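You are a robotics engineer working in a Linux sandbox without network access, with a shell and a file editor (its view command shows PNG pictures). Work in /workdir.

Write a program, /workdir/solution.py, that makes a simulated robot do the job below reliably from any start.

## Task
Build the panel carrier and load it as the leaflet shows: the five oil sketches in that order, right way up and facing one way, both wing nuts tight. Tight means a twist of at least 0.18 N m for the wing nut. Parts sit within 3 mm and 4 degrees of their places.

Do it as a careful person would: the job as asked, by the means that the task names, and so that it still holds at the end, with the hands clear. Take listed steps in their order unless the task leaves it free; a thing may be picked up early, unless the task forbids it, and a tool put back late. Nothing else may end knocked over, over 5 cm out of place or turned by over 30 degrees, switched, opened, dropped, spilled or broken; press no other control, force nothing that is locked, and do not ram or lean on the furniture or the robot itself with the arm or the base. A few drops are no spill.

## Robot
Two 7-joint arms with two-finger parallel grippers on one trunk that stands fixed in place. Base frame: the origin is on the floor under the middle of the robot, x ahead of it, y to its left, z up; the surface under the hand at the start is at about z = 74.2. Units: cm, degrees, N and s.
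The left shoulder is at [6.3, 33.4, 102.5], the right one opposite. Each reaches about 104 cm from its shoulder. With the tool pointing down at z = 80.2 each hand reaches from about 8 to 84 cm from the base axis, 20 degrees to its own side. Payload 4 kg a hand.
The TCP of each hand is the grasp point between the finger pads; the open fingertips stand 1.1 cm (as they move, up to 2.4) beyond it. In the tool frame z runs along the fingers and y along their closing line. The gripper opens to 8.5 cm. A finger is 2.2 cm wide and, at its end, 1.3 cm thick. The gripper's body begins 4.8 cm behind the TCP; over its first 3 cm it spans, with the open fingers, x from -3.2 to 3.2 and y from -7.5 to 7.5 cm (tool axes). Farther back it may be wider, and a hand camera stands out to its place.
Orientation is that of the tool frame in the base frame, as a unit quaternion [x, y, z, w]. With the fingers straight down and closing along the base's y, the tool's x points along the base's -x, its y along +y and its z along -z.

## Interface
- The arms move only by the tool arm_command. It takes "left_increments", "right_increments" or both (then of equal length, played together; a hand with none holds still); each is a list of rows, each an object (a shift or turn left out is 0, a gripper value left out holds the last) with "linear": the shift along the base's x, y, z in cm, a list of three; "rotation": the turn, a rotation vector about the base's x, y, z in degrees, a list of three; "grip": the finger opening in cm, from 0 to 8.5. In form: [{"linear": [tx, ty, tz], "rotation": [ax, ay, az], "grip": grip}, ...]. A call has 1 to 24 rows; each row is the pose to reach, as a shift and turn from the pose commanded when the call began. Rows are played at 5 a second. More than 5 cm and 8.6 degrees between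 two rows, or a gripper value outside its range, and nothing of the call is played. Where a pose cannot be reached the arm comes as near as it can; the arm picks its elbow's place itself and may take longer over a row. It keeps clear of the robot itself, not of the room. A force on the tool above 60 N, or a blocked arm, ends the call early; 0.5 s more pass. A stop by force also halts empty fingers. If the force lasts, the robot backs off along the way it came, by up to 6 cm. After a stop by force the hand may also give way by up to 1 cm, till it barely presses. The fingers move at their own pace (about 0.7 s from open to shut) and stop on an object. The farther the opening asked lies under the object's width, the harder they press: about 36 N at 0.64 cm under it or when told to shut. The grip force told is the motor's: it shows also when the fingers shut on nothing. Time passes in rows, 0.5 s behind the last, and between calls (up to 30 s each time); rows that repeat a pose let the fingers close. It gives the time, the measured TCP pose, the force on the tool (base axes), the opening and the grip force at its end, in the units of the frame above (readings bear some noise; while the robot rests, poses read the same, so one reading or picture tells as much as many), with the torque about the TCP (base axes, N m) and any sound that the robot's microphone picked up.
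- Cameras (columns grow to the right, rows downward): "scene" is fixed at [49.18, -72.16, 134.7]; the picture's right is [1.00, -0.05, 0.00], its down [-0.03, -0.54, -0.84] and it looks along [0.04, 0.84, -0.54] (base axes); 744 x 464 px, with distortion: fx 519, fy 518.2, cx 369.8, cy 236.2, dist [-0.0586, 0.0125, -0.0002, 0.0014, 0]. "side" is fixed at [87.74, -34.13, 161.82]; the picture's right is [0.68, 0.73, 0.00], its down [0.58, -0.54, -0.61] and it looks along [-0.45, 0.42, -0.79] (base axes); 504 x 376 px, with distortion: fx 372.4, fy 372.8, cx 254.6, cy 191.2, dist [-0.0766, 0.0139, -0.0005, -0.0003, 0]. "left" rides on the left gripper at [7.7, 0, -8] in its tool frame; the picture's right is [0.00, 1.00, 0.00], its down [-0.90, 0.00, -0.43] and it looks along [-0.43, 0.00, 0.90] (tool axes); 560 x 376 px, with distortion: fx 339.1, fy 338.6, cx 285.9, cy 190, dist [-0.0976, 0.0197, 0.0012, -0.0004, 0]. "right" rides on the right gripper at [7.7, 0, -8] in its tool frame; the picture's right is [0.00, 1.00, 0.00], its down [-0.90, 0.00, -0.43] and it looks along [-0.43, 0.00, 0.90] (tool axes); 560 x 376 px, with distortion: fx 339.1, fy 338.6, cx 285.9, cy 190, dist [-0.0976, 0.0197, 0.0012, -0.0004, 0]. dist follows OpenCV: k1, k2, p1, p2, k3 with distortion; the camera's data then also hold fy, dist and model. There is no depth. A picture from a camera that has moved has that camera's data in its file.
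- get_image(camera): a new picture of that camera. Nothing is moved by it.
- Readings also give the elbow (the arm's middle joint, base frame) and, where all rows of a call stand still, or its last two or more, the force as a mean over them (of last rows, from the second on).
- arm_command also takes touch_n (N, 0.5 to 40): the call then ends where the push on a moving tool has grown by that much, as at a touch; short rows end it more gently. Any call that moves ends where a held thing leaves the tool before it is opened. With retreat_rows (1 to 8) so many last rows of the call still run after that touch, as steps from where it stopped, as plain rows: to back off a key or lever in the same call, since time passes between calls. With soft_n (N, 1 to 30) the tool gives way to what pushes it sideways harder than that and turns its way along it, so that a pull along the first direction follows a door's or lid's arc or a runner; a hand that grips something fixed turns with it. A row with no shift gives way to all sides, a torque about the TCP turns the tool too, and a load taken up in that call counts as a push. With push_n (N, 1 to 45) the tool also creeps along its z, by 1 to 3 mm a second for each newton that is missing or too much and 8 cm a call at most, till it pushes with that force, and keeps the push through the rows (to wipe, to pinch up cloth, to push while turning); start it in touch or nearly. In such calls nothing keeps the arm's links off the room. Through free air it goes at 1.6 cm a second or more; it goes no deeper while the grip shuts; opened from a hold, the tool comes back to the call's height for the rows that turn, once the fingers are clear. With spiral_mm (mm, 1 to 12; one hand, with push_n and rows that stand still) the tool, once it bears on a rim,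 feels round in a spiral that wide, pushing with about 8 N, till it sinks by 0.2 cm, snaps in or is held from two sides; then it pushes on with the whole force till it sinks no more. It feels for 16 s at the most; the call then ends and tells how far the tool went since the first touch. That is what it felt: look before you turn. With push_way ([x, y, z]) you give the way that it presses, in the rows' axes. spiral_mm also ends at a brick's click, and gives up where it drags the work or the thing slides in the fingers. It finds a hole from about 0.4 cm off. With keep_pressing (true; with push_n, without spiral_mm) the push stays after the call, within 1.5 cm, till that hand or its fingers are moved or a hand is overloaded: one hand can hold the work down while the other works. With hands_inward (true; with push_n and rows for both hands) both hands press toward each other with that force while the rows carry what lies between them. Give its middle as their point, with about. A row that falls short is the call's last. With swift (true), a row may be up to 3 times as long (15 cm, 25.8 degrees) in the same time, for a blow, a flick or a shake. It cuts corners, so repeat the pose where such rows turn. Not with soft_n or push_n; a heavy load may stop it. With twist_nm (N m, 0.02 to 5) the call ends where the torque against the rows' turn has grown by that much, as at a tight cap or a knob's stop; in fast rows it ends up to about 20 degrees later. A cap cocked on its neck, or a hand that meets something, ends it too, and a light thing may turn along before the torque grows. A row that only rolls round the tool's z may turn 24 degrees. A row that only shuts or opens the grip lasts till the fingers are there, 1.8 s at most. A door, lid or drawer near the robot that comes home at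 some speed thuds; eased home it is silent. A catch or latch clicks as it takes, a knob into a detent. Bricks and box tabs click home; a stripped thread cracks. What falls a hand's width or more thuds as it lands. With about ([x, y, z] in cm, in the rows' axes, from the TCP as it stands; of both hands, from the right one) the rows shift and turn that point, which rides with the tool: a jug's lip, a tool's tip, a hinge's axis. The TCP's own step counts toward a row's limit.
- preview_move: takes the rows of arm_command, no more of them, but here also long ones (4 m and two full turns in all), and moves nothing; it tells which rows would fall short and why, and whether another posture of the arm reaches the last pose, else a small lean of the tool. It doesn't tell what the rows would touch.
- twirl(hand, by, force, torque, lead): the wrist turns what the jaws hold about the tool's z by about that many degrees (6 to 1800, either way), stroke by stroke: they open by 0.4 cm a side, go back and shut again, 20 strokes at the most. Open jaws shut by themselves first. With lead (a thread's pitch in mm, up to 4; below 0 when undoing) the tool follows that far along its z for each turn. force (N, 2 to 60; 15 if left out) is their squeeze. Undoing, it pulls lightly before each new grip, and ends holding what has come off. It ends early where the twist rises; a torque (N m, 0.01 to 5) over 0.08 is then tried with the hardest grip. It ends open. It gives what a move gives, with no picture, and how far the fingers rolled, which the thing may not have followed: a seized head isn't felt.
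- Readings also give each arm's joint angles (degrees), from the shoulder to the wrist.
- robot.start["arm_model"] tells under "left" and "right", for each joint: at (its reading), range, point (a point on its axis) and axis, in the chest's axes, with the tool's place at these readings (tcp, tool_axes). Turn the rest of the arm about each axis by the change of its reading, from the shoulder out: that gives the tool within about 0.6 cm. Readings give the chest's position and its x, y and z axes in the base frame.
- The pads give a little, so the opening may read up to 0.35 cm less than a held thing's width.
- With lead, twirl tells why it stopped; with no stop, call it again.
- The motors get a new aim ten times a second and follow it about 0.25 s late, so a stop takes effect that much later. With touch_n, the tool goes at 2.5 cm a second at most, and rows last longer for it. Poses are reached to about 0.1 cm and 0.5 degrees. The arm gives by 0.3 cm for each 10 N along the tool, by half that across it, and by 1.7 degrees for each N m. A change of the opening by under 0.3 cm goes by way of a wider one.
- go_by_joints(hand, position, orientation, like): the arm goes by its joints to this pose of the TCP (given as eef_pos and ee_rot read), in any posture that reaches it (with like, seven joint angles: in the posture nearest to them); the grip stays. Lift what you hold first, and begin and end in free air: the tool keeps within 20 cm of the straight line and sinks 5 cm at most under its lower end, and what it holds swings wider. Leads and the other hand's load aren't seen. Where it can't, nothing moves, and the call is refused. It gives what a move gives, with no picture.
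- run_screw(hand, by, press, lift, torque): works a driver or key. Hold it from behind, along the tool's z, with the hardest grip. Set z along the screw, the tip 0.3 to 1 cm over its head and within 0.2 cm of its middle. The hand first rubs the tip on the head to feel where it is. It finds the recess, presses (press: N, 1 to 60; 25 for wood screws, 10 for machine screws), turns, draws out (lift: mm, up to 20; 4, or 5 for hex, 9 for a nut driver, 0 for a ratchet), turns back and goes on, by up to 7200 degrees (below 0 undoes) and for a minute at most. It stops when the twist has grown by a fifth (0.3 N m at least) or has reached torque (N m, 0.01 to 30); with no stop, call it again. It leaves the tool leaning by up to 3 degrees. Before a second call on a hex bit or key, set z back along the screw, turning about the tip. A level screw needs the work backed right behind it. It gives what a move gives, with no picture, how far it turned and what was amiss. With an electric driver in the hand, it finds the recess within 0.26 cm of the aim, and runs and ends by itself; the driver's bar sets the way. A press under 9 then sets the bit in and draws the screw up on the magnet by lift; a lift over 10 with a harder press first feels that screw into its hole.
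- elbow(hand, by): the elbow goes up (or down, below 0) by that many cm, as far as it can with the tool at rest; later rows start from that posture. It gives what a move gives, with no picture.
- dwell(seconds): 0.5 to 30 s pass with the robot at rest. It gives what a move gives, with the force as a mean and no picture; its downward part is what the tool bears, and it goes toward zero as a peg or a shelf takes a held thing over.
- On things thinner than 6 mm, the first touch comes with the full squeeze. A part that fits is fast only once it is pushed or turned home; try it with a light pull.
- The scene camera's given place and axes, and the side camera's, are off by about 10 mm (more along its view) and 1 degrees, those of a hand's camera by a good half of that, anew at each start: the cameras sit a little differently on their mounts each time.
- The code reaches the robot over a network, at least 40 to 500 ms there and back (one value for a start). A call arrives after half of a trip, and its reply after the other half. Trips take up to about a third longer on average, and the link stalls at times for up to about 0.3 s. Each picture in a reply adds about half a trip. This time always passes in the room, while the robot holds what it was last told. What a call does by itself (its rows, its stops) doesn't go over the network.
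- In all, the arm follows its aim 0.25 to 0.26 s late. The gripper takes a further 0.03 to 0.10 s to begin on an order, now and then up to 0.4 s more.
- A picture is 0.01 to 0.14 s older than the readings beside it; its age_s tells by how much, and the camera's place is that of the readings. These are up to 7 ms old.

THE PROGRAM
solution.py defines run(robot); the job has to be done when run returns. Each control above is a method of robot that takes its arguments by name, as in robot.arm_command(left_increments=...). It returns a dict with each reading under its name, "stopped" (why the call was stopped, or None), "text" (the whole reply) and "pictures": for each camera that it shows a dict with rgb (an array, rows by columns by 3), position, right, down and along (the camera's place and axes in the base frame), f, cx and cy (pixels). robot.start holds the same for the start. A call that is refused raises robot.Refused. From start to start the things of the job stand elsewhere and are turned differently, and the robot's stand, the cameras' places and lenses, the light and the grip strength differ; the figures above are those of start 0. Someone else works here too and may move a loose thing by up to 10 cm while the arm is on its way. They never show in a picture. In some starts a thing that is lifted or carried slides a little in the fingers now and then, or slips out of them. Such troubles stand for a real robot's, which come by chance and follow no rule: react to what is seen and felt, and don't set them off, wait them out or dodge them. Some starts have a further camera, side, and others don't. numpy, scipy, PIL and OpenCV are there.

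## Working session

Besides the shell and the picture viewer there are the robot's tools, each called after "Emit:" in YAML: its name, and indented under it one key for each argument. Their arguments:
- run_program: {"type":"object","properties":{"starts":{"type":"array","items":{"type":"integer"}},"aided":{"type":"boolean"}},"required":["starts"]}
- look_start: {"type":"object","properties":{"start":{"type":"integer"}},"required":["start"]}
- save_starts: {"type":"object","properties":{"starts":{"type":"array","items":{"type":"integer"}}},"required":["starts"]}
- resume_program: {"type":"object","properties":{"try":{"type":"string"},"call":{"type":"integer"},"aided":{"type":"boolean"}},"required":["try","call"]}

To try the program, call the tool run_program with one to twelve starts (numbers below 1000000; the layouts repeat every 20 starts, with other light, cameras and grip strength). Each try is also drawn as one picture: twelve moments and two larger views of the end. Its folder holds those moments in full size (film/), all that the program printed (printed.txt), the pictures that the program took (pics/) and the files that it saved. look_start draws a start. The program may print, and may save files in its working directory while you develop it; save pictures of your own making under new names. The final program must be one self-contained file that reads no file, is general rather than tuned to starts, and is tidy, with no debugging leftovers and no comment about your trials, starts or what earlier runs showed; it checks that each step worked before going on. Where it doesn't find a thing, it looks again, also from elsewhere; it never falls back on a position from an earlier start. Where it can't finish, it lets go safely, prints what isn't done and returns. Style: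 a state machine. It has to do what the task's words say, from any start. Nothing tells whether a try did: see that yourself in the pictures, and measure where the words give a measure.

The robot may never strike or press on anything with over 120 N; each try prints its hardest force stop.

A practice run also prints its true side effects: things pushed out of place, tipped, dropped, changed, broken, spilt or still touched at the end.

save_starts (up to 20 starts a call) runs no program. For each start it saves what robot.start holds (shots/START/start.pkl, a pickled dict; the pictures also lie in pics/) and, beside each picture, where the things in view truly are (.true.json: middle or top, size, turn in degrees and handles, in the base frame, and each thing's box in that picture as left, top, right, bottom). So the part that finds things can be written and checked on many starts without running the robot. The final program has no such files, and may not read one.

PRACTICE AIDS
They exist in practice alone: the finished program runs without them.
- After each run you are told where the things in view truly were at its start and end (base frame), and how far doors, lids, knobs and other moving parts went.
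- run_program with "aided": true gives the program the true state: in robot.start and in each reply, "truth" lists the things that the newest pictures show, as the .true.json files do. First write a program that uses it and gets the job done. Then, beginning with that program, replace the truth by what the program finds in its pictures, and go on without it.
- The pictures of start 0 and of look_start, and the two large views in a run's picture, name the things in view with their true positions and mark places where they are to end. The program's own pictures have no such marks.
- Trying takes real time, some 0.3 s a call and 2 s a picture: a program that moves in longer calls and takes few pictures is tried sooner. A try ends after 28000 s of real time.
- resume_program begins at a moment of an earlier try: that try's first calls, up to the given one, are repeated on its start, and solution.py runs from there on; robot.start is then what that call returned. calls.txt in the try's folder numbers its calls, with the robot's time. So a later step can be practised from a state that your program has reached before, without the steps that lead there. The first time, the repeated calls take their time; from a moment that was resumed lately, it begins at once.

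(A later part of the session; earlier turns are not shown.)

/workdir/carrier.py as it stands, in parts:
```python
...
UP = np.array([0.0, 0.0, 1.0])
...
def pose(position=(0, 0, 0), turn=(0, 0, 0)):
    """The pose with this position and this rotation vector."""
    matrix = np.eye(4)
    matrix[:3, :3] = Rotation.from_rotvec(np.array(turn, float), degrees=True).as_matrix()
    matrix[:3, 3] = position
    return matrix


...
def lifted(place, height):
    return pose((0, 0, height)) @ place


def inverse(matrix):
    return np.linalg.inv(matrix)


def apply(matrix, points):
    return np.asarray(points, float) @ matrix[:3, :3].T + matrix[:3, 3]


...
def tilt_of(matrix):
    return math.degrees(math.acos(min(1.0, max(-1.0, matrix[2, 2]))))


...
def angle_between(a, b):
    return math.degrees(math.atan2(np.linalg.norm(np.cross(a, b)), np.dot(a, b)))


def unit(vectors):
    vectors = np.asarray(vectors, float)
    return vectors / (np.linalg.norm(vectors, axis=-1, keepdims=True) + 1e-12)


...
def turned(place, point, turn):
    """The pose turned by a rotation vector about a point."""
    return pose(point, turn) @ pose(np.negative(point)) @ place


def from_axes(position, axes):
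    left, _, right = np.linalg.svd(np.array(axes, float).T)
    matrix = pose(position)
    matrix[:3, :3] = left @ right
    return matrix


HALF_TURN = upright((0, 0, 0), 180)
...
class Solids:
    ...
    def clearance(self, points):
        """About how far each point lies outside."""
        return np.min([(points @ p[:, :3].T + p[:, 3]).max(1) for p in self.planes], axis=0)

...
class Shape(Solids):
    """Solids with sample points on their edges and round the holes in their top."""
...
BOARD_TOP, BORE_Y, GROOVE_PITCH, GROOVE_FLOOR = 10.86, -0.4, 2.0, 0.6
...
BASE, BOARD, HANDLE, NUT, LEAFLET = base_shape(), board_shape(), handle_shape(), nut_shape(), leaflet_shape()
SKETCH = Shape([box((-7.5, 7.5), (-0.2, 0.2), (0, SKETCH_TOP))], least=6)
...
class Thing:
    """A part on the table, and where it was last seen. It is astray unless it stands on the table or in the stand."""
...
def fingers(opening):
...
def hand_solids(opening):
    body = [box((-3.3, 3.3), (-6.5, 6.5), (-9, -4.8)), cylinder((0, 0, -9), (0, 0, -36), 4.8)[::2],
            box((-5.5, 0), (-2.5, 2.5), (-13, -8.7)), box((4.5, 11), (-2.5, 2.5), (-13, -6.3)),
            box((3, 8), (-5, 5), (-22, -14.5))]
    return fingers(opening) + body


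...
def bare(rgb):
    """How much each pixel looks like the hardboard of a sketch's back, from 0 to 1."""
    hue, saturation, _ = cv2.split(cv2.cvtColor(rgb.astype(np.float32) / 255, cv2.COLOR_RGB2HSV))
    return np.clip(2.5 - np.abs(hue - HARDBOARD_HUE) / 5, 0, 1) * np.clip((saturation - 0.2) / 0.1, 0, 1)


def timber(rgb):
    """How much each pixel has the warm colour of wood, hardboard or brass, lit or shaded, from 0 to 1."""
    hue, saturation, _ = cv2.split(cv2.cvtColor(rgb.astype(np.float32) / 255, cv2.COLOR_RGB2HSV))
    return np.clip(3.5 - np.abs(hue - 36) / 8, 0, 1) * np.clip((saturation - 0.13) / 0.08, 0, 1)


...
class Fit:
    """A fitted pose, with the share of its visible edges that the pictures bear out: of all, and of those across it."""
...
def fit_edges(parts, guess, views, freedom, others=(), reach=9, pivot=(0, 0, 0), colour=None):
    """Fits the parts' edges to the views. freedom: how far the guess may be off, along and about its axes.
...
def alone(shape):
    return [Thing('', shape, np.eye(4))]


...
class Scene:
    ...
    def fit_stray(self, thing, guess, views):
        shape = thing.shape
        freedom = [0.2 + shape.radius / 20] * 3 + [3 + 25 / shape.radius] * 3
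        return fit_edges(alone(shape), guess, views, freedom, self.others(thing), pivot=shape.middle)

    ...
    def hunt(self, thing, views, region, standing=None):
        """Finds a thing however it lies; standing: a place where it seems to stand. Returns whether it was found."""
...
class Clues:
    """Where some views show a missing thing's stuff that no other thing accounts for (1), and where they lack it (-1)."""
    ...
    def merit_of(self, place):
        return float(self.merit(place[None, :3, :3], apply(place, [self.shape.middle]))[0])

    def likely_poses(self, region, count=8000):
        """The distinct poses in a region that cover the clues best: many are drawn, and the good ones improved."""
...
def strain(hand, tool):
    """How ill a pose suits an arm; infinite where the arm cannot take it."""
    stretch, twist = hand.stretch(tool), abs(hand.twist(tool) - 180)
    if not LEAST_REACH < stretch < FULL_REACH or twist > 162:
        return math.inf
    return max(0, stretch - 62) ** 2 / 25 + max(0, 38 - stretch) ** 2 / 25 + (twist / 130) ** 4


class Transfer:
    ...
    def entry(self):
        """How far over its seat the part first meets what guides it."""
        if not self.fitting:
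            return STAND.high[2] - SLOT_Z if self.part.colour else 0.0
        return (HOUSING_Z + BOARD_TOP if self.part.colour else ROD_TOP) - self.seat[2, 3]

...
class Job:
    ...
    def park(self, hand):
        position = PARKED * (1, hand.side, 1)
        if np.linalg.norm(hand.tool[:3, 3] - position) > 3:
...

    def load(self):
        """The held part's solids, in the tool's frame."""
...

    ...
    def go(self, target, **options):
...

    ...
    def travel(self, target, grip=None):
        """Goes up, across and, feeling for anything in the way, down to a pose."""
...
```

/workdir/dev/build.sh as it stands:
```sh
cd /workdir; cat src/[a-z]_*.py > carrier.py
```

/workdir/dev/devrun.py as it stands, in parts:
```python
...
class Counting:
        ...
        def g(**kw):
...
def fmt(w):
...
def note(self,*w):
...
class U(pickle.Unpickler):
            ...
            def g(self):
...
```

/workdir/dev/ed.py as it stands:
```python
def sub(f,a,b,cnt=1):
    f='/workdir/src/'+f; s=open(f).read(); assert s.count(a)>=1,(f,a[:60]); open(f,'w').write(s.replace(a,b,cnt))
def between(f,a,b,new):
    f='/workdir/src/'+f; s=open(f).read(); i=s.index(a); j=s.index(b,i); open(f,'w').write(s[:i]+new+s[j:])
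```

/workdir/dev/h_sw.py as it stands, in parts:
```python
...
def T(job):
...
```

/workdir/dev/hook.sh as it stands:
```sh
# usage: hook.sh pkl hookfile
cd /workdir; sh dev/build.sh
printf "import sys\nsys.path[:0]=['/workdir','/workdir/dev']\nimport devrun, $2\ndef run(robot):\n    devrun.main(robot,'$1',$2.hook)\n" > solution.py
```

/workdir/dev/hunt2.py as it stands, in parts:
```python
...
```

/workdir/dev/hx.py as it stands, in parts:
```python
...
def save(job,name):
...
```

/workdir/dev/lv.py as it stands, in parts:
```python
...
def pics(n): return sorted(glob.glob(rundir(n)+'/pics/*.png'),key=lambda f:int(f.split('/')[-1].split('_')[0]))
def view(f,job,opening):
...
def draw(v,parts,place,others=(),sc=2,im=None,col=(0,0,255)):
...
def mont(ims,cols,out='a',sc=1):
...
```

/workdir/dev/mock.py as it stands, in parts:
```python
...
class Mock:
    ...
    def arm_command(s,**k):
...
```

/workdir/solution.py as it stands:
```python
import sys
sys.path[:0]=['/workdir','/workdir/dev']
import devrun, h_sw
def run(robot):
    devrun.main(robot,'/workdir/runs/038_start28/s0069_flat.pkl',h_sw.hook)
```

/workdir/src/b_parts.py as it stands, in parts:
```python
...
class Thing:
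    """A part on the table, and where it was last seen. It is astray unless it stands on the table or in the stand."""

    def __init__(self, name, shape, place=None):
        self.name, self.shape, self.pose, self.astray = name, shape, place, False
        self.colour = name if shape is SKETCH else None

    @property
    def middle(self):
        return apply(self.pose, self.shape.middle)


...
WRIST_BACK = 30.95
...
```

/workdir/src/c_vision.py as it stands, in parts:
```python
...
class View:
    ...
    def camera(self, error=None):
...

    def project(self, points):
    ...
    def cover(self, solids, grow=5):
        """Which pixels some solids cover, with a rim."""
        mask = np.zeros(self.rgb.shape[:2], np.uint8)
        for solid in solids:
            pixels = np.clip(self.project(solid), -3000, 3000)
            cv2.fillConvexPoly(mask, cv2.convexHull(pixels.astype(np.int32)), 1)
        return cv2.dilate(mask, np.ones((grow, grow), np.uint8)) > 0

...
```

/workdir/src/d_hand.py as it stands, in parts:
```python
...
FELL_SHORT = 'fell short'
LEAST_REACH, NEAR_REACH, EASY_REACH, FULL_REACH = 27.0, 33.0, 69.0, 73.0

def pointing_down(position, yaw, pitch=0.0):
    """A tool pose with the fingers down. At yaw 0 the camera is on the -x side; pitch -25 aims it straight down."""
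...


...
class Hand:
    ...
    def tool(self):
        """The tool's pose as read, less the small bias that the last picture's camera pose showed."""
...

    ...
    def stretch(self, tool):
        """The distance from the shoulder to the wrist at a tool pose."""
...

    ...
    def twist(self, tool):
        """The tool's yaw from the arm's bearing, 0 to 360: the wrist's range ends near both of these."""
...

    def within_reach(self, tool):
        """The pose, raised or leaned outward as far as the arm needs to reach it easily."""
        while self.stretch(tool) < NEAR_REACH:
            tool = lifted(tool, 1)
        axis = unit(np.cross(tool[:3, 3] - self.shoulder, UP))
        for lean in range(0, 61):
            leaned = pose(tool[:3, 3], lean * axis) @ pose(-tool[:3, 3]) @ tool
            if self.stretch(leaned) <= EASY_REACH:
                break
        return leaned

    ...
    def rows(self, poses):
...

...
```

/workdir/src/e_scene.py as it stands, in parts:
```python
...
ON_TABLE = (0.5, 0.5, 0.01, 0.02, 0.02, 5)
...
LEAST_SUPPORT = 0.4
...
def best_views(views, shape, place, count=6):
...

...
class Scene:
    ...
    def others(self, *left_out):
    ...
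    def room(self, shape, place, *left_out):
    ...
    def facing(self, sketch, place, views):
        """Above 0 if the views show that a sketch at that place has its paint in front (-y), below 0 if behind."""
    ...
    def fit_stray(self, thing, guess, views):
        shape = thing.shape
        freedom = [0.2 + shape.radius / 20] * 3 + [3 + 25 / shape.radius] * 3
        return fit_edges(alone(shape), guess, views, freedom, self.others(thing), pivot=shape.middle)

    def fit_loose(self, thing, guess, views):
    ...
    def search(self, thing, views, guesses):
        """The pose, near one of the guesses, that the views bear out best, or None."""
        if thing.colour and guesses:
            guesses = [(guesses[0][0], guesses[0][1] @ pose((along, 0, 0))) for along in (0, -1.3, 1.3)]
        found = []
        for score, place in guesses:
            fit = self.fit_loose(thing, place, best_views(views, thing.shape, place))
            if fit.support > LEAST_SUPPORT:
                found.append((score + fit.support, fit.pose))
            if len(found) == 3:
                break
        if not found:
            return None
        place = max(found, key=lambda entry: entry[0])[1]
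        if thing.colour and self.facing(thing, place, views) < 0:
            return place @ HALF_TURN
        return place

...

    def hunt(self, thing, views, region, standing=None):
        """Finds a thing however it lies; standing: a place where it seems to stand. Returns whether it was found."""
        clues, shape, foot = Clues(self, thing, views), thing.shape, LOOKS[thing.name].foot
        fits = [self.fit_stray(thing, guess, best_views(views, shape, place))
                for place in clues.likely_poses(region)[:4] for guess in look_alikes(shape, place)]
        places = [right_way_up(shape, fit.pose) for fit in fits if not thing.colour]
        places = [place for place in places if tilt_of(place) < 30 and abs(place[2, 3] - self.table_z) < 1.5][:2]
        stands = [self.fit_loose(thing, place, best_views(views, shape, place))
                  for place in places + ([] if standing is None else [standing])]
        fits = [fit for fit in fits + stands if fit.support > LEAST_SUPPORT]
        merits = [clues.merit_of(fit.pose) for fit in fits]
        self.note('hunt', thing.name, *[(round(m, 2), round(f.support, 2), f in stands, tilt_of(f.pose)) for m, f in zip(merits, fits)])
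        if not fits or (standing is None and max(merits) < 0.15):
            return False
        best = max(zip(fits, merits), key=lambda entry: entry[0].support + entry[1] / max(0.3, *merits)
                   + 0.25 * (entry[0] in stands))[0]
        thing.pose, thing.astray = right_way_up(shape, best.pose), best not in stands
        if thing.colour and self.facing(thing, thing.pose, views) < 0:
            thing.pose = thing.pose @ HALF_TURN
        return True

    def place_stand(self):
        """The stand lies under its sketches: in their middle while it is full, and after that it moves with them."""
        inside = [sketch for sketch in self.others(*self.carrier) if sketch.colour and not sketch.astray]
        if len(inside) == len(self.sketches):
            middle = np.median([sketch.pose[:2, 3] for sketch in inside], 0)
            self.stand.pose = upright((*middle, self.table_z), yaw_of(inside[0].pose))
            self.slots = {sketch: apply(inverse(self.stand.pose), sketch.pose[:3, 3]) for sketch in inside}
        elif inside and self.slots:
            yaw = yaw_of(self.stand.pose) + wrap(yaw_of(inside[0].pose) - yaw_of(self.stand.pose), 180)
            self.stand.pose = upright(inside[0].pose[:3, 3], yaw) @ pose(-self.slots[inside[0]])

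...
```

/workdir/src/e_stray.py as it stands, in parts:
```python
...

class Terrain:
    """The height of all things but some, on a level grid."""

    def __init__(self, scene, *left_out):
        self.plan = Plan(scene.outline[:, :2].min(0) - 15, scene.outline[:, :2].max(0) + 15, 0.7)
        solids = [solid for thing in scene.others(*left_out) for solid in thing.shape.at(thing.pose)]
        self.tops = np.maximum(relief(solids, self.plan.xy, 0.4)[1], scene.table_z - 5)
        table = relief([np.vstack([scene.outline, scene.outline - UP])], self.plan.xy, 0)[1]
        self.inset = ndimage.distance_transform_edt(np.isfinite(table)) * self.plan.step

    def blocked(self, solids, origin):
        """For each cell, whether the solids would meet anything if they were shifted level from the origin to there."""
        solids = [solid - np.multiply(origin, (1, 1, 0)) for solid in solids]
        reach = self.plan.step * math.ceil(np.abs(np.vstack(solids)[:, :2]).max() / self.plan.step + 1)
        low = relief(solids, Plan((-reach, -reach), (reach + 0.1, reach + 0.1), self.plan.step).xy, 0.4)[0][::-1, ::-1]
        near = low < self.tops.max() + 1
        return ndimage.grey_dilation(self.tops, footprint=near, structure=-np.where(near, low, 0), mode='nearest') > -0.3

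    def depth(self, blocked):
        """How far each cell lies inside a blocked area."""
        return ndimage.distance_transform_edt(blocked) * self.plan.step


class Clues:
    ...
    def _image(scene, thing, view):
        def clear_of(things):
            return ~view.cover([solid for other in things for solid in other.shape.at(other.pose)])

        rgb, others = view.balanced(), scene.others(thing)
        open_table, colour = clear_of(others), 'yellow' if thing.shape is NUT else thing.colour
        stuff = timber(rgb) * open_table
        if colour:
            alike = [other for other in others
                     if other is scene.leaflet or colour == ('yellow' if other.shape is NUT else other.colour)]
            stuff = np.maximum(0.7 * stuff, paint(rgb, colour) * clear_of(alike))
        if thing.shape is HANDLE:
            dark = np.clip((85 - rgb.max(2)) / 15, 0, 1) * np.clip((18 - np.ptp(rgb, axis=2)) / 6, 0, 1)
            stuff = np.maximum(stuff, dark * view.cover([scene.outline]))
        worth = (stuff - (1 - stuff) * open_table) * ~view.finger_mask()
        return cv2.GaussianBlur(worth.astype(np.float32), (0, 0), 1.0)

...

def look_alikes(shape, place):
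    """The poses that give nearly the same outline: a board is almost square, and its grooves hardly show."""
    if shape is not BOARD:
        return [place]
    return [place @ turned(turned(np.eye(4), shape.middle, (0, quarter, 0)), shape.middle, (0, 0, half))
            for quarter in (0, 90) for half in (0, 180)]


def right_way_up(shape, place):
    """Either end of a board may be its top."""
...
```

```bash
cd /workdir/dev; python - <<'E'
from ed import *
sub('e_stray.py','''        stuff = timber(rgb) * open_table
''','''        stuff = timber(rgb) * open_table * (0.4 + 0.6 * (bare(rgb) if thing.colour else 1 - bare(rgb)))
''')
sub('e_stray.py','np.maximum(0.7 * stuff, paint','np.maximum(0.8 * stuff, paint')
E
sh build.sh; python - <<'E'
from lv import *
import time
j,s,n=load('/workdir/runs/038_start28/s0069_flat.pkl')
devrun.LOG=sys.stdout; devrun.R=type('R',(),dict(n=0,pics=0))
P=pics(44)[-4:]
V=[view(f,j,8.5) for f in P]
sc=j.scene; b=sc.boards[1]; g=sc.sketches['green']; b.pose=g.pose=None
reg=(np.array([34,15.]),np.array([70,55.]))
for t in (b,g):
    print(sc.hunt(t,V,reg),fmt(t.pose),t.middle)
mont([draw(v,alone(BOARD),b.pose,im=draw(v,alone(SKETCH),g.pose,sc=1),sc=1) for v in V],2)
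E
python hunt2.py 2>&1 | tail -32
```

```text
0 p0 hunt board (0.68 0.47 False 75.84)
True [52.14 45.88 75.30 | -50.0 -70.8 90.4] [47.16 44.16 76.63]
0 p0 hunt green (0.23 0.83 False 92.05) (0.23 0.83 False 92.07) (0.23 0.83 False 92.03)
True [53.48 19.93 75.46 | 57.8 84.1 75.3] [58.3  21.26 75.28]
0 yellow astray=True err=[-0.01  0.02 -0.03] tilt 90 vs 90 t=7.8
1 purple astray=True err=[-0.04 -0.08 -0.01] tilt 95 vs 95 t=6.9
2 handle astray=False err=[-0.03 -0.14 -1.23] tilt 0 vs 8 t=8.8
3 nut astray=False err=[-0.02 -0.01 -0.  ] tilt 0 vs 0 t=7.8
4 none
5 blue astray=True err=[0.07 0.02 0.01] tilt 143 vs 34 t=6.9
6 nut astray=True err=[-0.13 -0.09  0.07] tilt 105 vs 118 t=7.6
7 handle astray=True err=[-0.15 -0.44  0.8 ] tilt 160 vs 43 t=8.1
8 nut astray=False err=[-0.11 -0.07 -0.07] tilt 0 vs 0 t=8.3
9 purple astray=True err=[ 0.08 -0.17  0.  ] tilt 90 vs 90 t=6.8
10 none
11 nut astray=False err=[-0.02 -0.05 -0.01] tilt 0 vs 0 t=7.7
12 handle astray=True err=[-0.05 -0.09 -0.16] tilt 0 vs 0 t=7.6
13 none
14 yellow astray=True err=[ 0.06 -0.03 -0.01] tilt 13 vs 13 t=7.2
15 nut astray=True err=[0.01 0.07 0.15] tilt 35 vs 119 t=6.4
16 handle astray=False err=[ 0.01 -0.05 -0.18] tilt 0 vs 0 t=8.3
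17 none
18 none
19 board astray=True err=[0.09 0.05 0.12] tilt 90 vs 90 t=14.3
20 nut astray=True err=[0.14 0.09 0.24] tilt 6 vs 0 t=5.9
21 none
22 nut astray=True err=[-0.28 -0.31  0.3 ] tilt 43 vs 0 t=6.5
23 none
24 none
25 nut astray=False err=[0.01 0.08 0.01] tilt 0 vs 0 t=7.1
26 handle astray=True err=[0.1  0.19 2.61] tilt 10 vs 0 t=7.0
27 nut astray=False err=[ 0.13 -0.04  0.04] tilt 0 vs 0 t=7.3
28 board astray=True err=[0.14 0.02 0.07] tilt 89 vs 90 t=10.3
29 board astray=True err=[ 0.09 -0.04  0.06] tilt 81 vs 81 t=9.3
30 none
```

```bash
cd /workdir/dev; python - <<'E'
from lv import *
import time
j,s,n=load('/workdir/runs/038_start28/s0069_flat.pkl')
devrun.LOG=sys.stdout; devrun.R=type('R',(),dict(n=0,pics=0))
P=pics(44)[-4:]
V=[view(f,j,8.5) for f in P]
sc=j.scene; b=sc.boards[1]; g=sc.sketches['green']; b.pose=g.pose=None
reg=(np.array([34,15.]),np.array([70,55.]))
cl=Clues(sc,b,V)
for p in cl.likely_poses(reg): print(fmt(p),apply(p,BOARD.middle),angle_between(p[:3,1],UP),cl.merit_of(p))
true=pose((47.2,43.9,75.4),(0,0,19))@pose(turn=(-90,0,0))@pose(-BOARD.middle)
print(cl.merit_of(true)); f=sc.fit_stray(b,true,V); print(f.support,apply(f.pose,BOARD.middle),cl.merit_of(f.pose))
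mont([draw(v,alone(BOARD),f.pose,sc=1) for v in V[:2]]+[np.dstack([(127+127*e).astype(np.uint8)]*3) for e in cl.images],2,sc=0.7)
E
```

```text
[42.91 42.89 79.78 | -96.8 67.4 -53.8] [47.84 44.09 77.85] 158.16288275974668 0.7154566924821375
[49.58 38.93 77.97 | -94.7 2.4 31.0] [47.84 44.06 77.67] 158.13006349451172 0.710625736532543
[46.02 49.56 78.25 | -34.8 129.1 -117.8] [47.55 44.39 77.57] 164.50313501346247 0.710462339059639
[45.99 49.23 77.94 | 46.1 -117.5 124.7] [47.81 44.11 77.87] 156.7795047373966 0.7102731955584558
[52.77 46.17 77.01 | 65.7 -58.4 -44.4] [47.71 44.26 77.48] 14.868598023465166 0.7090270171532849
[42.85 42.61 79.35 | -96.8 57.0 -56.0] [47.81 44.27 77.91] 161.47002575426467 0.7055320850750245
[42.52 42.51 77.87 | 71.6 84.0 83.7] [47.66 44.13 77.27] 10.506849076428193 0.7054449698577709
0.6493792844843849
0.7473799672682455 [47.23 43.92 75.39] 0.6488910945937181
```

View /workdir/view/a.png

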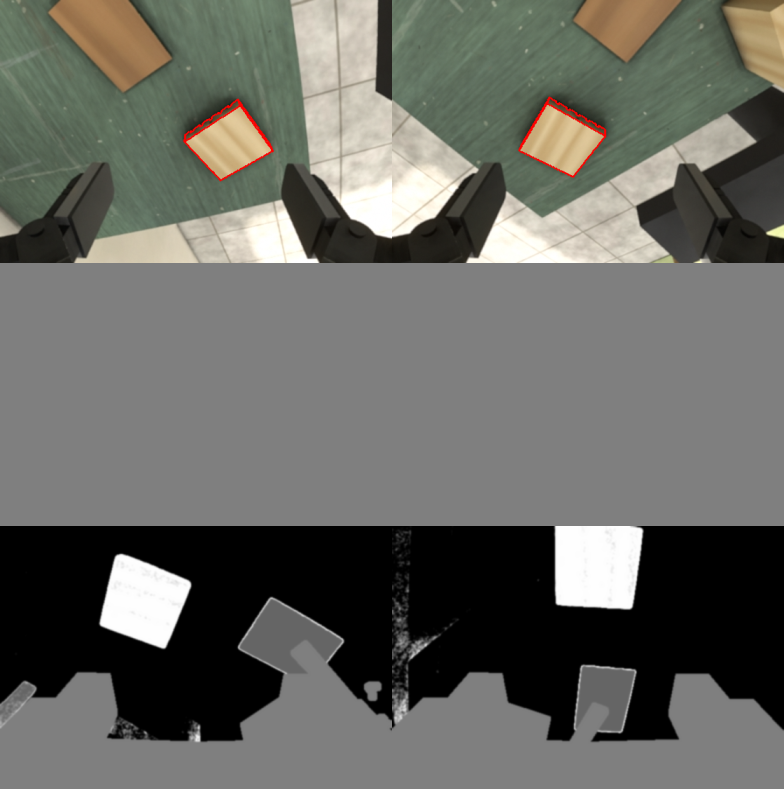

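```bash
cd /workdir/dev; python - <<'E'
from ed import *
sub('c_vision.py','''        for solid in solids:
            pixels = np.clip(self.project(solid), -3000, 3000)
            cv2.fillConvexPoly(mask, cv2.convexHull(pixels.astype(np.int32)), 1)
''','''        back = inverse(self.camera())
        for solid in solids:
            depth = apply(back, solid)[:, 2] - 1
            ahead, behind = np.flatnonzero(depth > 0), np.flatnonzero(depth <= 0)
            cuts = [solid[a] + (solid[b] - solid[a]) * depth[a] / (depth[a] - depth[b]) for a in ahead for b in behind]
            if len(ahead):
                cv2.fillConvexPoly(mask, cv2.convexHull(self.project(np.array([*solid[ahead], *cuts])).astype(np.int32)), 1)
''')
E
sh build.sh; python - <<'E'
from lv import *
for n in 'BOARD NUT HANDLE SKETCH'.split():
    s=globals()[n]; h=ConvexHull(s.corners)
    com={'NUT':(0,0,0.95),'HANDLE':(0,0,1.7)}.get(n,s.middle)
    eq=np.unique(np.round(h.equations,4),axis=0)
    d=-(eq[:,:3]@com+eq[:,3])
    foot=com+eq[:,:3]*d[:,None]
    ok=(foot@eq[:,:3].T+eq[:,3]).max(1)<1e-3
    print(n,[(e[:3].round(2).tolist(),round(x,2),round(math.degrees(math.acos(-e[2])))) for e,x in zip(eq[ok],d[ok])])
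E
```

```text
BOARD [([-1.0, -0.0, -0.0], np.float64(5.6), 90), ([0.0, -1.0, 0.0], np.float64(1.2), 90), ([-0.0, -0.0, -1.0], np.float64(5.43), 0), ([-0.0, -0.0, 1.0], np.float64(5.43), 180), ([0.0, 1.0, -0.0], np.float64(1.2), 90), ([1.0, -0.0, -0.0], np.float64(5.6), 90)]
NUT [([-0.89, -0.0, 0.45], np.float64(2.01), 117), ([-0.8, -0.0, -0.6], np.float64(1.25), 53), ([-0.79, -0.12, -0.6], np.float64(1.24), 53), ([-0.79, 0.12, -0.6], np.float64(1.24), 53), ([-0.36, -0.93, 0.0], np.float64(0.85), 90), ([-0.36, 0.93, -0.0], np.float64(0.85), 90), ([-0.34, -0.94, 0.05], np.float64(0.85), 93), ([-0.34, 0.94, 0.05], np.float64(0.85), 93), ([-0.16, -0.99, 0.0], np.float64(0.84), 90), ([-0.16, 0.99, -0.0], np.float64(0.84), 90), ([0.0, -0.89, 0.46], np.float64(0.78), 118), ([0.0, 0.0, -1.0], np.float64(0.95), 0), ([0.0, 0.0, 1.0], np.float64(1.29), 180), ([0.0, 0.89, 0.46], np.float64(0.78), 118), ([0.16, -0.99, -0.0], np.float64(0.84), 90), ([0.16, 0.99, 0.0], np.float64(0.84), 90), ([0.34, -0.94, 0.05], np.float64(0.85), 93), ([0.34, 0.94, 0.05], np.float64(0.85), 93), ([0.36, -0.93, 0.0], np.float64(0.85), 90), ([0.36, 0.93, 0.0], np.float64(0.85), 90), ([0.79, -0.12, -0.6], np.float64(1.24), 53), ([0.79, 0.12, -0.6], np.float64(1.24), 53), ([0.8, 0.0, -0.6], np.float64(1.25), 53), ([0.89, -0.0, 0.45], np.float64(2.01), 117)]
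HANDLE [([0.0, -0.95, 0.3], np.float64(1.25), 108), ([-0.0, -0.0, -1.0], np.float64(1.7), 0), ([-0.0, 0.95, 0.3], np.float64(1.25), 108)]
SKETCH [([-1.0, -0.0, -0.0], np.float64(7.5), 90), ([0.0, -1.0, 0.0], np.float64(0.2), 90), ([-0.0, -0.0, -1.0], np.float64(5.0), 0), ([-0.0, -0.0, 1.0], np.float64(5.0), 180), ([0.0, 1.0, -0.0], np.float64(0.2), 90), ([1.0, -0.0, -0.0], np.float64(7.5), 90)]
```

```bash
cd /workdir/dev; python - <<'E'
from ed import *
between('e_scene.py','    def hunt(self','    def place_stand','''    def hunt(self, thing, views, region, standing=None):
        """Finds a thing however it lies; standing: a place where it seems to stand. Returns whether it was found."""
        clues, shape = Clues(self, thing, views), thing.shape
        guesses = [guess for place in clues.likely_poses(region)[:4] for guess in look_alikes(shape, place)]
        fits = [self.fit_stray(thing, guess, views) for guess in guesses]
        rests = distinct([settled(shape, fit.pose, self.table_z) for fit in fits], shape)
        rests = [self.fit_resting(thing, place, views) for place in rests if self.room(shape, place, thing) > -0.5]
        stands = [] if standing is None else [self.fit_loose(thing, standing, views)]
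        fits = [fit for fit in fits + rests + stands if fit.support > LEAST_SUPPORT]
        merits = [clues.merit_of(fit.pose) for fit in fits]
        self.note('hunt', thing.name, *[(round(m, 2), round(f.support, 2), 'R' * (f in rests) + 'S' * (f in stands), round(tilt_of(f.pose))) for m, f in zip(merits, fits)])
        if not fits or (not stands and max(merits) < 0.15):
            return False
        best = max(zip(fits, merits), key=lambda entry: entry[0].support + entry[1] / max(0.3, *merits)
                   + 0.15 * (entry[0] in rests) + 0.25 * (entry[0] in stands))[0]
        thing.pose = right_way_up(shape, best.pose)
        thing.astray = not (best in stands or best in rests and tilt_of(thing.pose) < 5)
        if thing.colour and self.facing(thing, thing.pose, views) < 0:
            thing.pose = thing.pose @ HALF_TURN
        return True

''')
sub('e_scene.py','''        return fit_edges(alone(shape), guess, views, freedom, self.others(thing), pivot=shape.middle)
''','''        return fit_edges(alone(shape), guess, best_views(views, shape, guess), freedom, self.others(thing),
                         pivot=shape.middle)

    def fit_resting(self, thing, guess, views):
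        frame = pose(apply(guess, thing.shape.middle))
        part = Thing('', thing.shape, inverse(frame) @ guess)
        fit = fit_edges([part], frame, best_views(views, thing.shape, guess), ON_TABLE, self.others(thing), 14)
        return Fit(fit.pose @ part.pose, fit.support)
''')
between('e_stray.py','        found = []\n        for k in np.argsort(-merits):','def look_alikes','''        return distinct([from_axes(middles[k], turns[k].T) @ pose(-shape.middle) for k in np.argsort(-merits)], shape)


def distinct(places, shape):
    """Leaves out the poses at which the shape covers nearly the same ground as at an earlier one."""
    found = []
    for place in places:
        points = apply(place, shape.points[::5])
        if all(shape.clearance(apply(inverse(other), points)).max() > 0.06 * shape.radius for other in found):
            found.append(place)
    return found


def settled(shape, place, table_z):
    """The nearest pose in which a part rests on the table."""
    down = min(np.array(UNDERSIDES[shape]) @ place[:3, :3].T, key=lambda way: way[2])
    place = turned(place, apply(place, shape.middle), angle_between(down, -UP) * unit(np.cross(down, -UP)))
    return lifted(place, table_z - apply(place, shape.corners)[:, 2].min())


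''')
sub('e_stray.py','''class Terrain:''','''# The ways, in a part's frame, that can point down when it rests on the table.
UNDERSIDES = {BOARD: np.vstack([np.eye(3), -np.eye(3)]), SKETCH: [(0, 1, 0), (0, -1, 0)],
              HANDLE: [(0, 0, -1), (0, 0.953, 0.302), (0, -0.953, 0.302)],
              NUT: [(0, 0, -1), (0, 0, 1), (0, 0.887, 0.462), (0, -0.887, 0.462)]}


class Terrain:''')
E
sh build.sh; cat > hunt3.py <<'E'
from lv import *
import time
j,s,n=load('/workdir/runs/038_start28/s0069_flat.pkl')
devrun.LOG=sys.stdout; devrun.R=type('R',(),dict(n=0,pics=0))
P=pics(44)[-4:]
V=[view(f,j,8.5) for f in P]
sc=j.scene; b=sc.boards[1]; g=sc.sketches['green']; b.pose=g.pose=None
reg=(np.array([34,15.]),np.array([70,55.]))
for t in (b,g):
    t0=time.time();print(sc.hunt(t,V,reg),fmt(t.pose),t.middle,time.time()-t0)
E
python hunt3.py; (python hunt2.py $(seq 0 16) > /tmp/h1.txt 2>&1 &  python hunt2.py $(seq 17 30) > /tmp/h2.txt 2>&1; wait); cat /tmp/h1.txt /tmp/h2.txt
```

```text
0 p0 hunt board (1.13 0.71  90) (1.13 0.59  87) (1.12 0.75  90) (1.13 0.60  93)
True [49.02 38.79 75.35 | -88.7 -14.9 15.2] [47.23 43.92 75.39] 11.807717323303223
0 p0 hunt green (0.53 0.81  88) (0.55 0.83  92) (0.53 0.83  92) (0.52 0.54 R 90)
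True [53.48 19.93 75.46 | 57.8 84.1 75.3] [58.3  21.26 75.29] 6.108962535858154
0 yellow astray=True err=[-0.01  0.03 -0.02] tilt 90 vs 90 t=8.7
1 purple astray=True err=[-0.03 -0.08 -0.01] tilt 95 vs 95 t=8.7
2 handle astray=True err=[ 0.48 -0.    0.18] tilt 14 vs 8 t=8.1
3 nut astray=False err=[-0.02 -0.01  0.  ] tilt 0 vs 0 t=8.6
4 none
5 blue astray=True err=[0.07 0.02 0.01] tilt 143 vs 34 t=9.3
6 nut astray=True err=[-0.13 -0.09  0.07] tilt 105 vs 118 t=7.7
7 handle astray=True err=[-0.15 -0.44  0.8 ] tilt 160 vs 43 t=6.9
8 nut astray=False err=[-0.11 -0.07 -0.07] tilt 0 vs 0 t=10.0
9 purple astray=True err=[ 0.07 -0.17 -0.03] tilt 90 vs 90 t=7.2
10 none
11 nut astray=False err=[-0.02 -0.05 -0.01] tilt 0 vs 0 t=7.4
12 handle astray=True err=[ 0.89 -0.44  1.01] tilt 145 vs 0 t=5.9
13 none
14 yellow astray=True err=[ 0.06 -0.03 -0.01] tilt 13 vs 13 t=5.7
15 nut astray=True err=[0.01 0.07 0.15] tilt 35 vs 119 t=5.9
16 handle astray=False err=[ 0.01 -0.05 -0.19] tilt 0 vs 0 t=7.0
17 nut astray=True err=[ 0.08  0.   -0.2 ] tilt 73 vs 119 t=9.6
18 none
19 board astray=True err=[0.07 0.07 0.01] tilt 90 vs 90 t=20.8
20 nut astray=True err=[0.14 0.09 0.24] tilt 6 vs 0 t=8.3
21 none
22 nut astray=True err=[-0.28 -0.31  0.3 ] tilt 43 vs 0 t=9.1
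23 none
24 none
25 nut astray=False err=[0.01 0.08 0.01] tilt 0 vs 0 t=7.8
26 handle astray=True err=[0.1  0.19 2.61] tilt 10 vs 0 t=7.3
27 nut astray=False err=[ 0.13 -0.04  0.04] tilt 0 vs 0 t=6.9
28 board astray=True err=[0.14 0.08 0.01] tilt 90 vs 90 t=11.4
29 board astray=True err=[ 0.02 -0.01  0.22] tilt 81 vs 81 t=7.7
30 handle astray=False err=[ 0.02  1.5  -0.09] tilt 0 vs 0 t=5.1
```

```bash
cd /workdir/dev; python - <<'E'
from ed import *
sub('e_scene.py','''        rests = distinct([settled(shape, fit.pose, self.table_z) for fit in fits], shape)
        rests = [self.fit_resting(thing, place, views) for place in rests if self.room(shape, place, thing) > -0.5]
''','''        rests = distinct([settled(shape, fit.pose, self.table_z) for fit in sorted(fits, key=lambda f: -f.support)], shape)
        rests = [self.fit_resting(thing, settled(shape, guess, self.table_z), views) for place in rests[:3]
                 for guess in look_alikes(shape, place) if self.room(shape, place, thing) > -0.5]
''')
E
sh build.sh; python hunt3.py
```

```text
0 p0 hunt board (1.13 0.71  90) (1.13 0.59  87) (1.12 0.75  90) (1.13 0.60  93) (1.12 0.75 R 90) (1.12 0.61 R 90) (1.12 0.60 R 90) (1.12 0.71 R 90)
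True [49.02 38.79 75.40 | -89.1 -15.1 15.1] [47.23 43.91 75.4 ] 7.904950857162476
0 p0 hunt green (0.53 0.81  88) (0.55 0.83  92) (0.53 0.83  92) (0.50 0.55 R 90)
True [53.48 19.93 75.46 | 57.8 84.1 75.3] [58.3  21.26 75.29] 3.5766983032226562
```

```bash
cd /workdir; sh dev/hook.sh /workdir/runs/038_start28/s0069_flat.pkl h_sw
```

```text
(no output)
```

Emit:
resume_program:
  try: "038_start28"
  call: 69
  aided: true

```text
start 28: the program ran to its end; ended at 254 s after 26 calls; force stops 0; side effects: none; picture: runs/045_start28/film.png
truly, at the start (base frame, cm): carrier base middle [48.1, -9.4, 81.3], turned -87.0 degrees; grooved end board middle [44.4, 10.6, 79.6], turned 88.0 degrees; grooved end board middle [44.8, 26.5, 79.6], turned -71.0 degrees; purple oil sketch middle [46.9, -31.7, 79.8], turned -78.0 degrees; blue oil sketch middle [57.9, -29.3, 79.8], turned -78.0 degrees; green oil sketch middle [41.4, -32.9, 79.8], turned -78.0 degrees; yellow oil sketch middle [63.3, -28.1, 79.8], turned -78.0 degrees; red oil sketch middle [52.4, -30.5, 79.8], turned -78.0 degrees; carrying handle middle [58.6, 8.4, 76.7], turned 89.0 degrees; wing nut middle [63.7, -0.1, 75.3], turned -137.0 degrees; wing nut middle [61.2, -11.0, 75.3], turned 117.0 degrees; slotted drying stand middle [52.4, -30.5, 75.4], turned -78.0 degrees; leaflet middle [85.0, -7.8, 87.5], turned -98.0 degrees
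truly, at the end (base frame, cm): carrier base middle [48.1, -9.4, 81.3], turned -87.0 degrees; grooved end board middle [44.4, 10.6, 79.6], turned 88.0 degrees; grooved end board middle [42.2, 26.2, 75.4], turned -39.0 degrees; purple oil sketch middle [46.9, -31.7, 79.8], turned -78.0 degrees; blue oil sketch middle [57.9, -29.3, 79.8], turned -78.0 degrees; green oil sketch middle [58.2, 21.2, 75.3], turned -75.0 degrees; yellow oil sketch middle [63.3, -28.1, 79.8], turned -78.0 degrees; red oil sketch middle [52.4, -30.5, 79.8], turned -78.0 degrees; carrying handle middle [58.6, 8.4, 76.7], turned 89.0 degrees; wing nut middle [63.7, -0.1, 75.3], turned -137.0 degrees; wing nut middle [61.2, -11.0, 75.3], turned 117.0 degrees
```

```bash
cd /workdir; cut -c1-500 runs/045_start28/log.txt
```

```text
69 p0 resume diff [-0.01 0.02 0.04 | 0.0 -0.1 0.0]
69 p0 resume diff [-0.03 0.02 -0.04 | 0.1 -0.1 -0.4]
79 p4 hunt green (0.54 0.82  88) (0.54 0.84  92) (0.54 0.83  92) (0.51 0.56 R 90)
79 p4 hunt board (1.13 0.71  90) (1.13 0.59  87) (1.12 0.74  90) (1.12 0.57  91) (1.12 0.74 R 90) (1.12 0.58 R 90) (1.12 0.58 R 90) (1.12 0.71 R 90)
80 p5 found [49.02 38.79 75.40 | -89.1 -15.1 15.1] [47.23 43.91 75.4 ] [53.48 19.96 75.44 | 57.5 84.1 75.2] [58.3  21.28 75.28] [([44.4, 10.6, 79.6], 88.0, 0), ([47.2, 43.9, 75.4], 109.0, 90)]
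83 p5 touch stopped in row 8 (left hand): the force on the tool changed by as much as was asked; the commanded pose now lies on the row's line, as far along as the tool got [47.18 44.03 78.68 | -177.2 -30.9 0.2] [0.4 0.3 0.2]
84 p5 drag None [42.13 26.21 78.67 | -158.9 -84.4 -0.4] [0.3 3.2 6.8] [ 0.09  0.07 -0.03] ow: [7.88, -35.47, 144.46]
left joints allow a turn about the tool's z of: [310.0, -170.0]
chest position: [-0.01, -0.01, 102.49]
chest axes: [[1.0, 0.0, 0.0001], [0.0, 1.0, 0.0], [-0.0001, 0.0, 1.0]]
94 p9 hunt board (1.19 0.40  89) (1.19 0.84  89) (1.19 0.57  90) (1.19 0.41  91) (1.19 0.83  91) (1.19 0.57  90) (1.19 0.83 R 90) (1.19 0.40 R 90) (1.19 0.59 R 90)
95 p10 found [46.63 23.05 75.38 | -82.5 -42.5 42.5] [42.22 26.2  75.39] [([44.4, 10.6, 79.6], 88.0, 0), ([42.2, 26.2, 75.4], -39.0, 90)]
95 p10 == saved dragged
95 p10 == end t=241 real=99
```

```bash
cd /workdir/dev; cat > h_sw2.py <<'E'
from hx import *
from h_sw import T
LEAN=20; PUSH=8; ALONG=0; DEPTH=2.0
def both(job,paths,**o):
    r=job.robot.arm_command(**{h.name+'_increments':h.rows(p) for h,p in zip(job.hands,paths)},**o)
    for h in job.hands: h.reading=r
    job.note('both',r['stopped'],*[(h.tool,h.force) for h in job.hands],[l for l in r['text'].split('\n') if ':' not in l[:32]])
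def hook(job,state):
    sc=job.scene; b=sc.boards[1]; r,l=job.hands
    place=b.pose
    print(fmt(place))
    up=np.sign(place[2,1])
    axis=np.cross(place[:3,2],UP)
    foot=apply(place,(0,-1.2*up,0))
    poses=[turned(place,foot,axis*a) for a in np.linspace(0,90,16)]
    tips=np.vstack(fingers(0)[::3])
    tools=[]; outs=[]
    for h in job.hands:
        s=np.sign(place[1,0])*h.side; out=s*place[:3,0]
        point=np.array((5.6*s,0.3*up,BOARD_TOP-DEPTH))
        opts=[]
        for d in (-45,45):
            t=pose(turn=LEAN*np.cross(UP,out))@pointing_down((0,0,0),math.degrees(math.atan2(out[1],out[0]))+180+d)
            p=apply(t,tips); t=pose(apply(place,point)-p[np.argmin(p@out)])@t
            opts.append((strain(h,t),t))
        job.note('opts',h.name,*[(c,h.stretch(t),h.twist(t),sc.room(Shape(hand_solids(0)),t,b)) for c,t in opts])
        t=min(opts,key=lambda o:o[0])[1]
        tools.append([pose(apply(q,point)-apply(place,point))@t for q in poses]); outs.append(out)
    job.park(l); job.hand=r; job.travel(pose(outs[0]*0.6+3*UP)@tools[0][0],0)
    job.go(pose(outs[0]*0.6)@tools[0][0],step=0.5,touch_n=4)
    job.hand=l; job.travel(pose(outs[1]*0.6+3*UP)@tools[1][0],0)
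    job.go(pose(outs[1]*0.6)@tools[1][0],step=0.5,touch_n=4)
    job.note('in place',r.tool,l.tool,T(job))
    save(job,'inplace')
    both(job,[[h.tool]*5 for h in job.hands],push_n=PUSH,hands_inward=True,about=(apply(place,(0,0.3*up,BOARD_TOP-DEPTH))-r.tool[:3,3]).tolist())
    job.note('squeezed',T(job))
    for a,z in ((0,6),(5,11),(10,16)):
        both(job,[[t[k]@inverse(t[a])@h.tool for k in range(a+1,z)]+[t[z-1]@inverse(t[a])@h.tool] for h,t in zip(job.hands,tools)],push_n=PUSH,hands_inward=True,about=(apply(poses[a],(0,0.3*up,BOARD_TOP-DEPTH))-r.tool[:3,3]).tolist())
        job.note('swung',z,apply(poses[z-1],BOARD.middle),T(job))
    both(job,[[pose(o*k*0.4)@h.tool for k in range(1,5)] for h,o in zip(job.hands,outs)])
    job.robot.dwell(seconds=2); job.note('released',T(job))
E
cd ..; sh dev/hook.sh /workdir/runs/045_start28/s0095_dragged.pkl h_sw2
```

```text
(no output)
```

Emit:
resume_program:
  try: "045_start28"
  call: 95
  aided: true

```text
start 28: the program ran to its end; ended at 253 s after 0 calls; force stops 0; side effects: none; picture: runs/046_start28/film.png
truly, at the start (base frame, cm): carrier base middle [48.1, -9.4, 81.3], turned -87.0 degrees; grooved end board middle [44.4, 10.6, 79.6], turned 88.0 degrees; grooved end board middle [44.8, 26.5, 79.6], turned -71.0 degrees; purple oil sketch middle [46.9, -31.7, 79.8], turned -78.0 degrees; blue oil sketch middle [57.9, -29.3, 79.8], turned -78.0 degrees; green oil sketch middle [41.4, -32.9, 79.8], turned -78.0 degrees; yellow oil sketch middle [63.3, -28.1, 79.8], turned -78.0 degrees; red oil sketch middle [52.4, -30.5, 79.8], turned -78.0 degrees; carrying handle middle [58.6, 8.4, 76.7], turned 89.0 degrees; wing nut middle [63.7, -0.1, 75.3], turned -137.0 degrees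; wing nut middle [61.2, -11.0, 75.3], turned 117.0 degrees; slotted drying stand middle [52.4, -30.5, 75.4], turned -78.0 degrees; leaflet middle [85.0, -7.8, 87.5], turned -98.0 degrees
truly, at the end (base frame, cm): carrier base middle [48.1, -9.4, 81.3], turned -87.0 degrees; grooved end board middle [44.4, 10.6, 79.6], turned 88.0 degrees; grooved end board middle [42.1, 26.2, 75.4], turned -132.0 degrees; purple oil sketch middle [46.9, -31.7, 79.8], turned -78.0 degrees; blue oil sketch middle [57.9, -29.3, 79.8], turned -78.0 degrees; green oil sketch middle [58.2, 21.2, 75.3], turned -75.0 degrees; yellow oil sketch middle [63.3, -28.1, 79.8], turned -78.0 degrees; red oil sketch middle [52.4, -30.5, 79.8], turned -78.0 degrees; carrying handle middle [58.6, 8.4, 76.7], turned 89.0 degrees; wing nut middle [63.7, -0.1, 75.3], turned -137.0 degrees; wing nut middle [61.2, -11.0, 75.3], turned 117.0 degrees
```

```bash
cd /workdir; cut -c1-600 runs/046_start28/log.txt
```

```text
95 p0 resume diff [-0.03 0.00 -0.00 | 0.0 0.0 0.0]
95 p0 resume diff [-0.04 -0.02 0.04 | -0.2 0.1 0.3]
Traceback (most recent call last):
  File "/workdir/dev/devrun.py", line 69, in main
    if hook: hook(job,state)
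             ~~~~^^^^^^^^^^^
  File "/workdir/dev/h_sw2.py", line 11, in hook
    print(fmt(place))
          ^^^
NameError: name 'fmt' is not defined. Did you mean: 'fft'?
95 p0 == end t=0 real=65
```

```bash
cd /workdir; sed -i '/print(fmt(place))/d' dev/h_sw2.py
```

```text
(no output)
```

Emit:
resume_program:
  try: "045_start28"
  call: 95
  aided: true

```text
start 28: the program ran to its end; ended at 299 s after 20 calls; force stops 0; side effects: carrier end is still touched; picture: runs/047_start28/film.png
truly, at the start (base frame, cm): carrier base middle [48.1, -9.4, 81.3], turned -87.0 degrees; grooved end board middle [44.4, 10.6, 79.6], turned 88.0 degrees; grooved end board middle [44.8, 26.5, 79.6], turned -71.0 degrees; purple oil sketch middle [46.9, -31.7, 79.8], turned -78.0 degrees; blue oil sketch middle [57.9, -29.3, 79.8], turned -78.0 degrees; green oil sketch middle [41.4, -32.9, 79.8], turned -78.0 degrees; yellow oil sketch middle [63.3, -28.1, 79.8], turned -78.0 degrees; red oil sketch middle [52.4, -30.5, 79.8], turned -78.0 degrees; carrying handle middle [58.6, 8.4, 76.7], turned 89.0 degrees; wing nut middle [63.7, -0.1, 75.3], turned -137.0 degrees; wing nut middle [61.2, -11.0, 75.3], turned 117.0 degrees; slotted drying stand middle [52.4, -30.5, 75.4], turned -78.0 degrees; leaflet middle [85.0, -7.8, 87.5], turned -98.0 degrees
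truly, at the end (base frame, cm): carrier base middle [48.1, -9.4, 81.3], turned -87.0 degrees; grooved end board middle [44.4, 10.2, 79.7], turned 88.0 degrees; grooved end board middle [48.3, 22.2, 75.9], turned 146.0 degrees; purple oil sketch middle [46.9, -31.7, 79.8], turned -78.0 degrees; blue oil sketch middle [57.9, -29.3, 79.8], turned -78.0 degrees; green oil sketch middle [58.8, 21.3, 75.5], turned -80.0 degrees; yellow oil sketch middle [63.3, -28.1, 79.8], turned -78.0 degrees; red oil sketch middle [52.4, -30.5, 79.8], turned -78.0 degrees; carrying handle middle [58.6, 8.4, 76.7], turned 89.0 degrees; wing nut middle [63.7, -0.1, 75.3], turned -137.0 degrees; wing nut middle [61.2, -11.0, 75.3], turned 117.0 degrees
```

```bash
cd /workdir; cut -c1-600 runs/047_start28/log.txt
```

```text
95 p0 resume diff [-0.03 -0.01 0.02 | 0.0 0.0 0.0]
95 p0 resume diff [-0.04 -0.02 0.04 | -0.2 0.1 0.3]
95 p0 opts right (0.92 51.96 307.36 1.33) (1.46 52.02 37.03 0.74)
95 p0 opts left (0.00 45.42 187.47 5.00) (0.32 45.66 277.80 5.00)
104 p1 in place [34.64 21.13 77.34 | -14.0 164.9 22.1] [44.25 35.32 77.27 | 163.5 14.0 -18.7] [([44.4, 10.6, 79.6], 88.0, 0), ([42.1, 26.2, 75.4], -132.0, 90)]
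104 p1 == saved inplace
105 p1 both None ([35.15 21.91 77.34 | -14.1 165.0 22.4] [-2.36 -3.3   1.67]) ([43.80 34.58 77.40 | 163.9 14.4 -18.0] [ 2.03  3.13 -0.37]) ["left joints allow a turn about the tool's z of: [240.0, -240.0]", "right joints allow a turn about the tool's z of: [350.0, -100.0]"]
106 p2 squeezed [([44.4, 10.6, 79.6], 88.0, 0), ([42.2, 26.3, 75.4], -156.0, 90)]
107 p2 both None ([36.81 20.71 81.29 | -14.1 165.3 22.1] [-3.7 -7.4 -0.6]) ([45.35 33.44 81.56 | 163.7 13.8 -18.3] [4.5 6.9 0.4]) ["left joints allow a turn about the tool's z of: [240.0, -230.0]", "right joints allow a turn about the tool's z of: [350.0, -100.0]"]
108 p3 swung 6 [43.3  25.43 77.94] [([44.4, 10.6, 79.6], 88.0, 0), ([43.8, 25.1, 79.4], -99.0, 89)]
109 p3 both None ([39.86 18.51 83.91 | -14.0 165.4 22.0] [-3.8 -5.  -0.9]) ([48.42 31.25 84.25 | 163.5 14.0 -18.5] [ 4.7  6.9 -0.6]) ["left joints allow a turn about the tool's z of: [240.0, -220.0]", "right joints allow a turn about the tool's z of: [350.0, -90.0]"]
110 p4 swung 11 [45.27 24.02 79.49] [([44.4, 10.6, 79.6], 88.0, 0), ([46.9, 23.0, 82.0], -82.0, 89)]
111 p4 both None ([43.66 15.78 84.37 | -14.1 165.4 22.0] [-4.4 -6.9 -1.3]) ([52.14 28.57 84.68 | 163.7 14.0 -18.5] [ 4.8  8.1 -0.8]) ["left joints allow a turn about the tool's z of: [240.0, -210.0]", "right joints allow a turn about the tool's z of: [360.0, -90.0]"]
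112 p5 swung 16 [47.61 22.35 79.61] [([44.4, 10.6, 79.6], 88.0, 0), ([50.7, 20.3, 82.4], -69.0, 88)]
113 p5 both None ([42.94 14.94 84.73 | -14.1 164.7 22.9] [0.3 0.5 0.1]) ([52.77 29.37 84.58 | 163.2 13.6 -19.0] [ 0.7 -0.7  0.5]) ["left joints allow a turn about the tool's z of: [230.0, -210.0]", "right joints allow a turn about the tool's z of: [360.0, -90.0]"]
115 p6 released [([44.4, 10.2, 79.7], 88.0, 4), ([48.3, 22.2, 75.9], 146.0, 96)]
115 p6 == end t=299 real=57
```

```bash
cd /workdir/dev; cp -r ../src src_v7; python - <<'E'
from ed import *
# ---- hand
sub('d_hand.py','''    def within_reach(self, tool):''','''    def wrist_angles(self, tool):
        """About how far the wrist is bent and rolled at a tool pose within reach, with the elbow up."""
        way = apply(tool, (0, 0, -WRIST_BACK)) - self.shoulder
        span, hinge = np.linalg.norm(way), unit(np.cross(UP, way))
        cosine = (FOREARM ** 2 + span ** 2 - UPPER_ARM ** 2) / (2 * FOREARM * span)
        forearm = cosine * way / span + math.sqrt(1 - cosine ** 2) * np.cross(hinge, way / span)
        axis = np.cross(forearm, tool[:3, 2])
        return angle_between(forearm, tool[:3, 2]), angle_between(axis * np.sign(axis @ hinge), -tool[:3, 1])

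    def within_reach(self, tool):''')
sub('d_hand.py','LEAST_REACH, NEAR','UPPER_ARM, FOREARM = 42.08, 31.43\nLEAST_REACH, NEAR')
# ---- parts
sub('b_parts.py','''    """A part on the table, and where it was last seen. It is astray unless it stands on the table or in the stand."""

    def __init__(self, name, shape, place=None):
        self.name, self.shape, self.pose, self.astray = name, shape, place, False
''','''    """A part on the table, and where it was last seen.

    It is lost while it has to be looked for, and astray unless it stands on the table or in the stand.
    """

    def __init__(self, name, shape, place=None):
        self.name, self.shape, self.pose = name, shape, place
        self.lost, self.astray = place is None, False
''')
E
grep -n "pose is None\|pose is not None\|pose = None\|None, False" ../src/*.py; cat tight.py | head -50
```

```text
../src/b_parts.py:63:        self.lost, self.astray = place is None, False
../src/e_scene.py:70:        return [thing for thing in self.things if thing.pose is not None and thing not in left_out]
../src/e_scene.py:169:            thing.pose, thing.astray = None, False
../src/e_scene.py:177:        unseen = [thing for thing in things if thing.pose is None]
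../src/g_job.py:210:        needed = [thing.name for thing in unseen if thing.pose is None or thing in next_parts(scene)]
import sys,re,glob
for d in sorted(glob.glob(f'/workdir/runs/{sys.argv[1]}_start*'),key=lambda d:int(d.split('start')[1])):
    out=''
    for l in open(d+'/log.txt'):
        w=l.split()
        if len(w)<4: continue
        if w[2]=='step': out+=' '+re.findall(r'\[([^\]]*)\]',l)[1].split()[2].replace('0.','.')
        if w[2]=='stroke': last=w[3]
        if w[2:4]==['==','start_nut']: out+='\n   '
        if w[2:4]==['==','stroke'] and out[-1] not in ' |': out+=' |'
    print(d.split('_')[-1],out)
```

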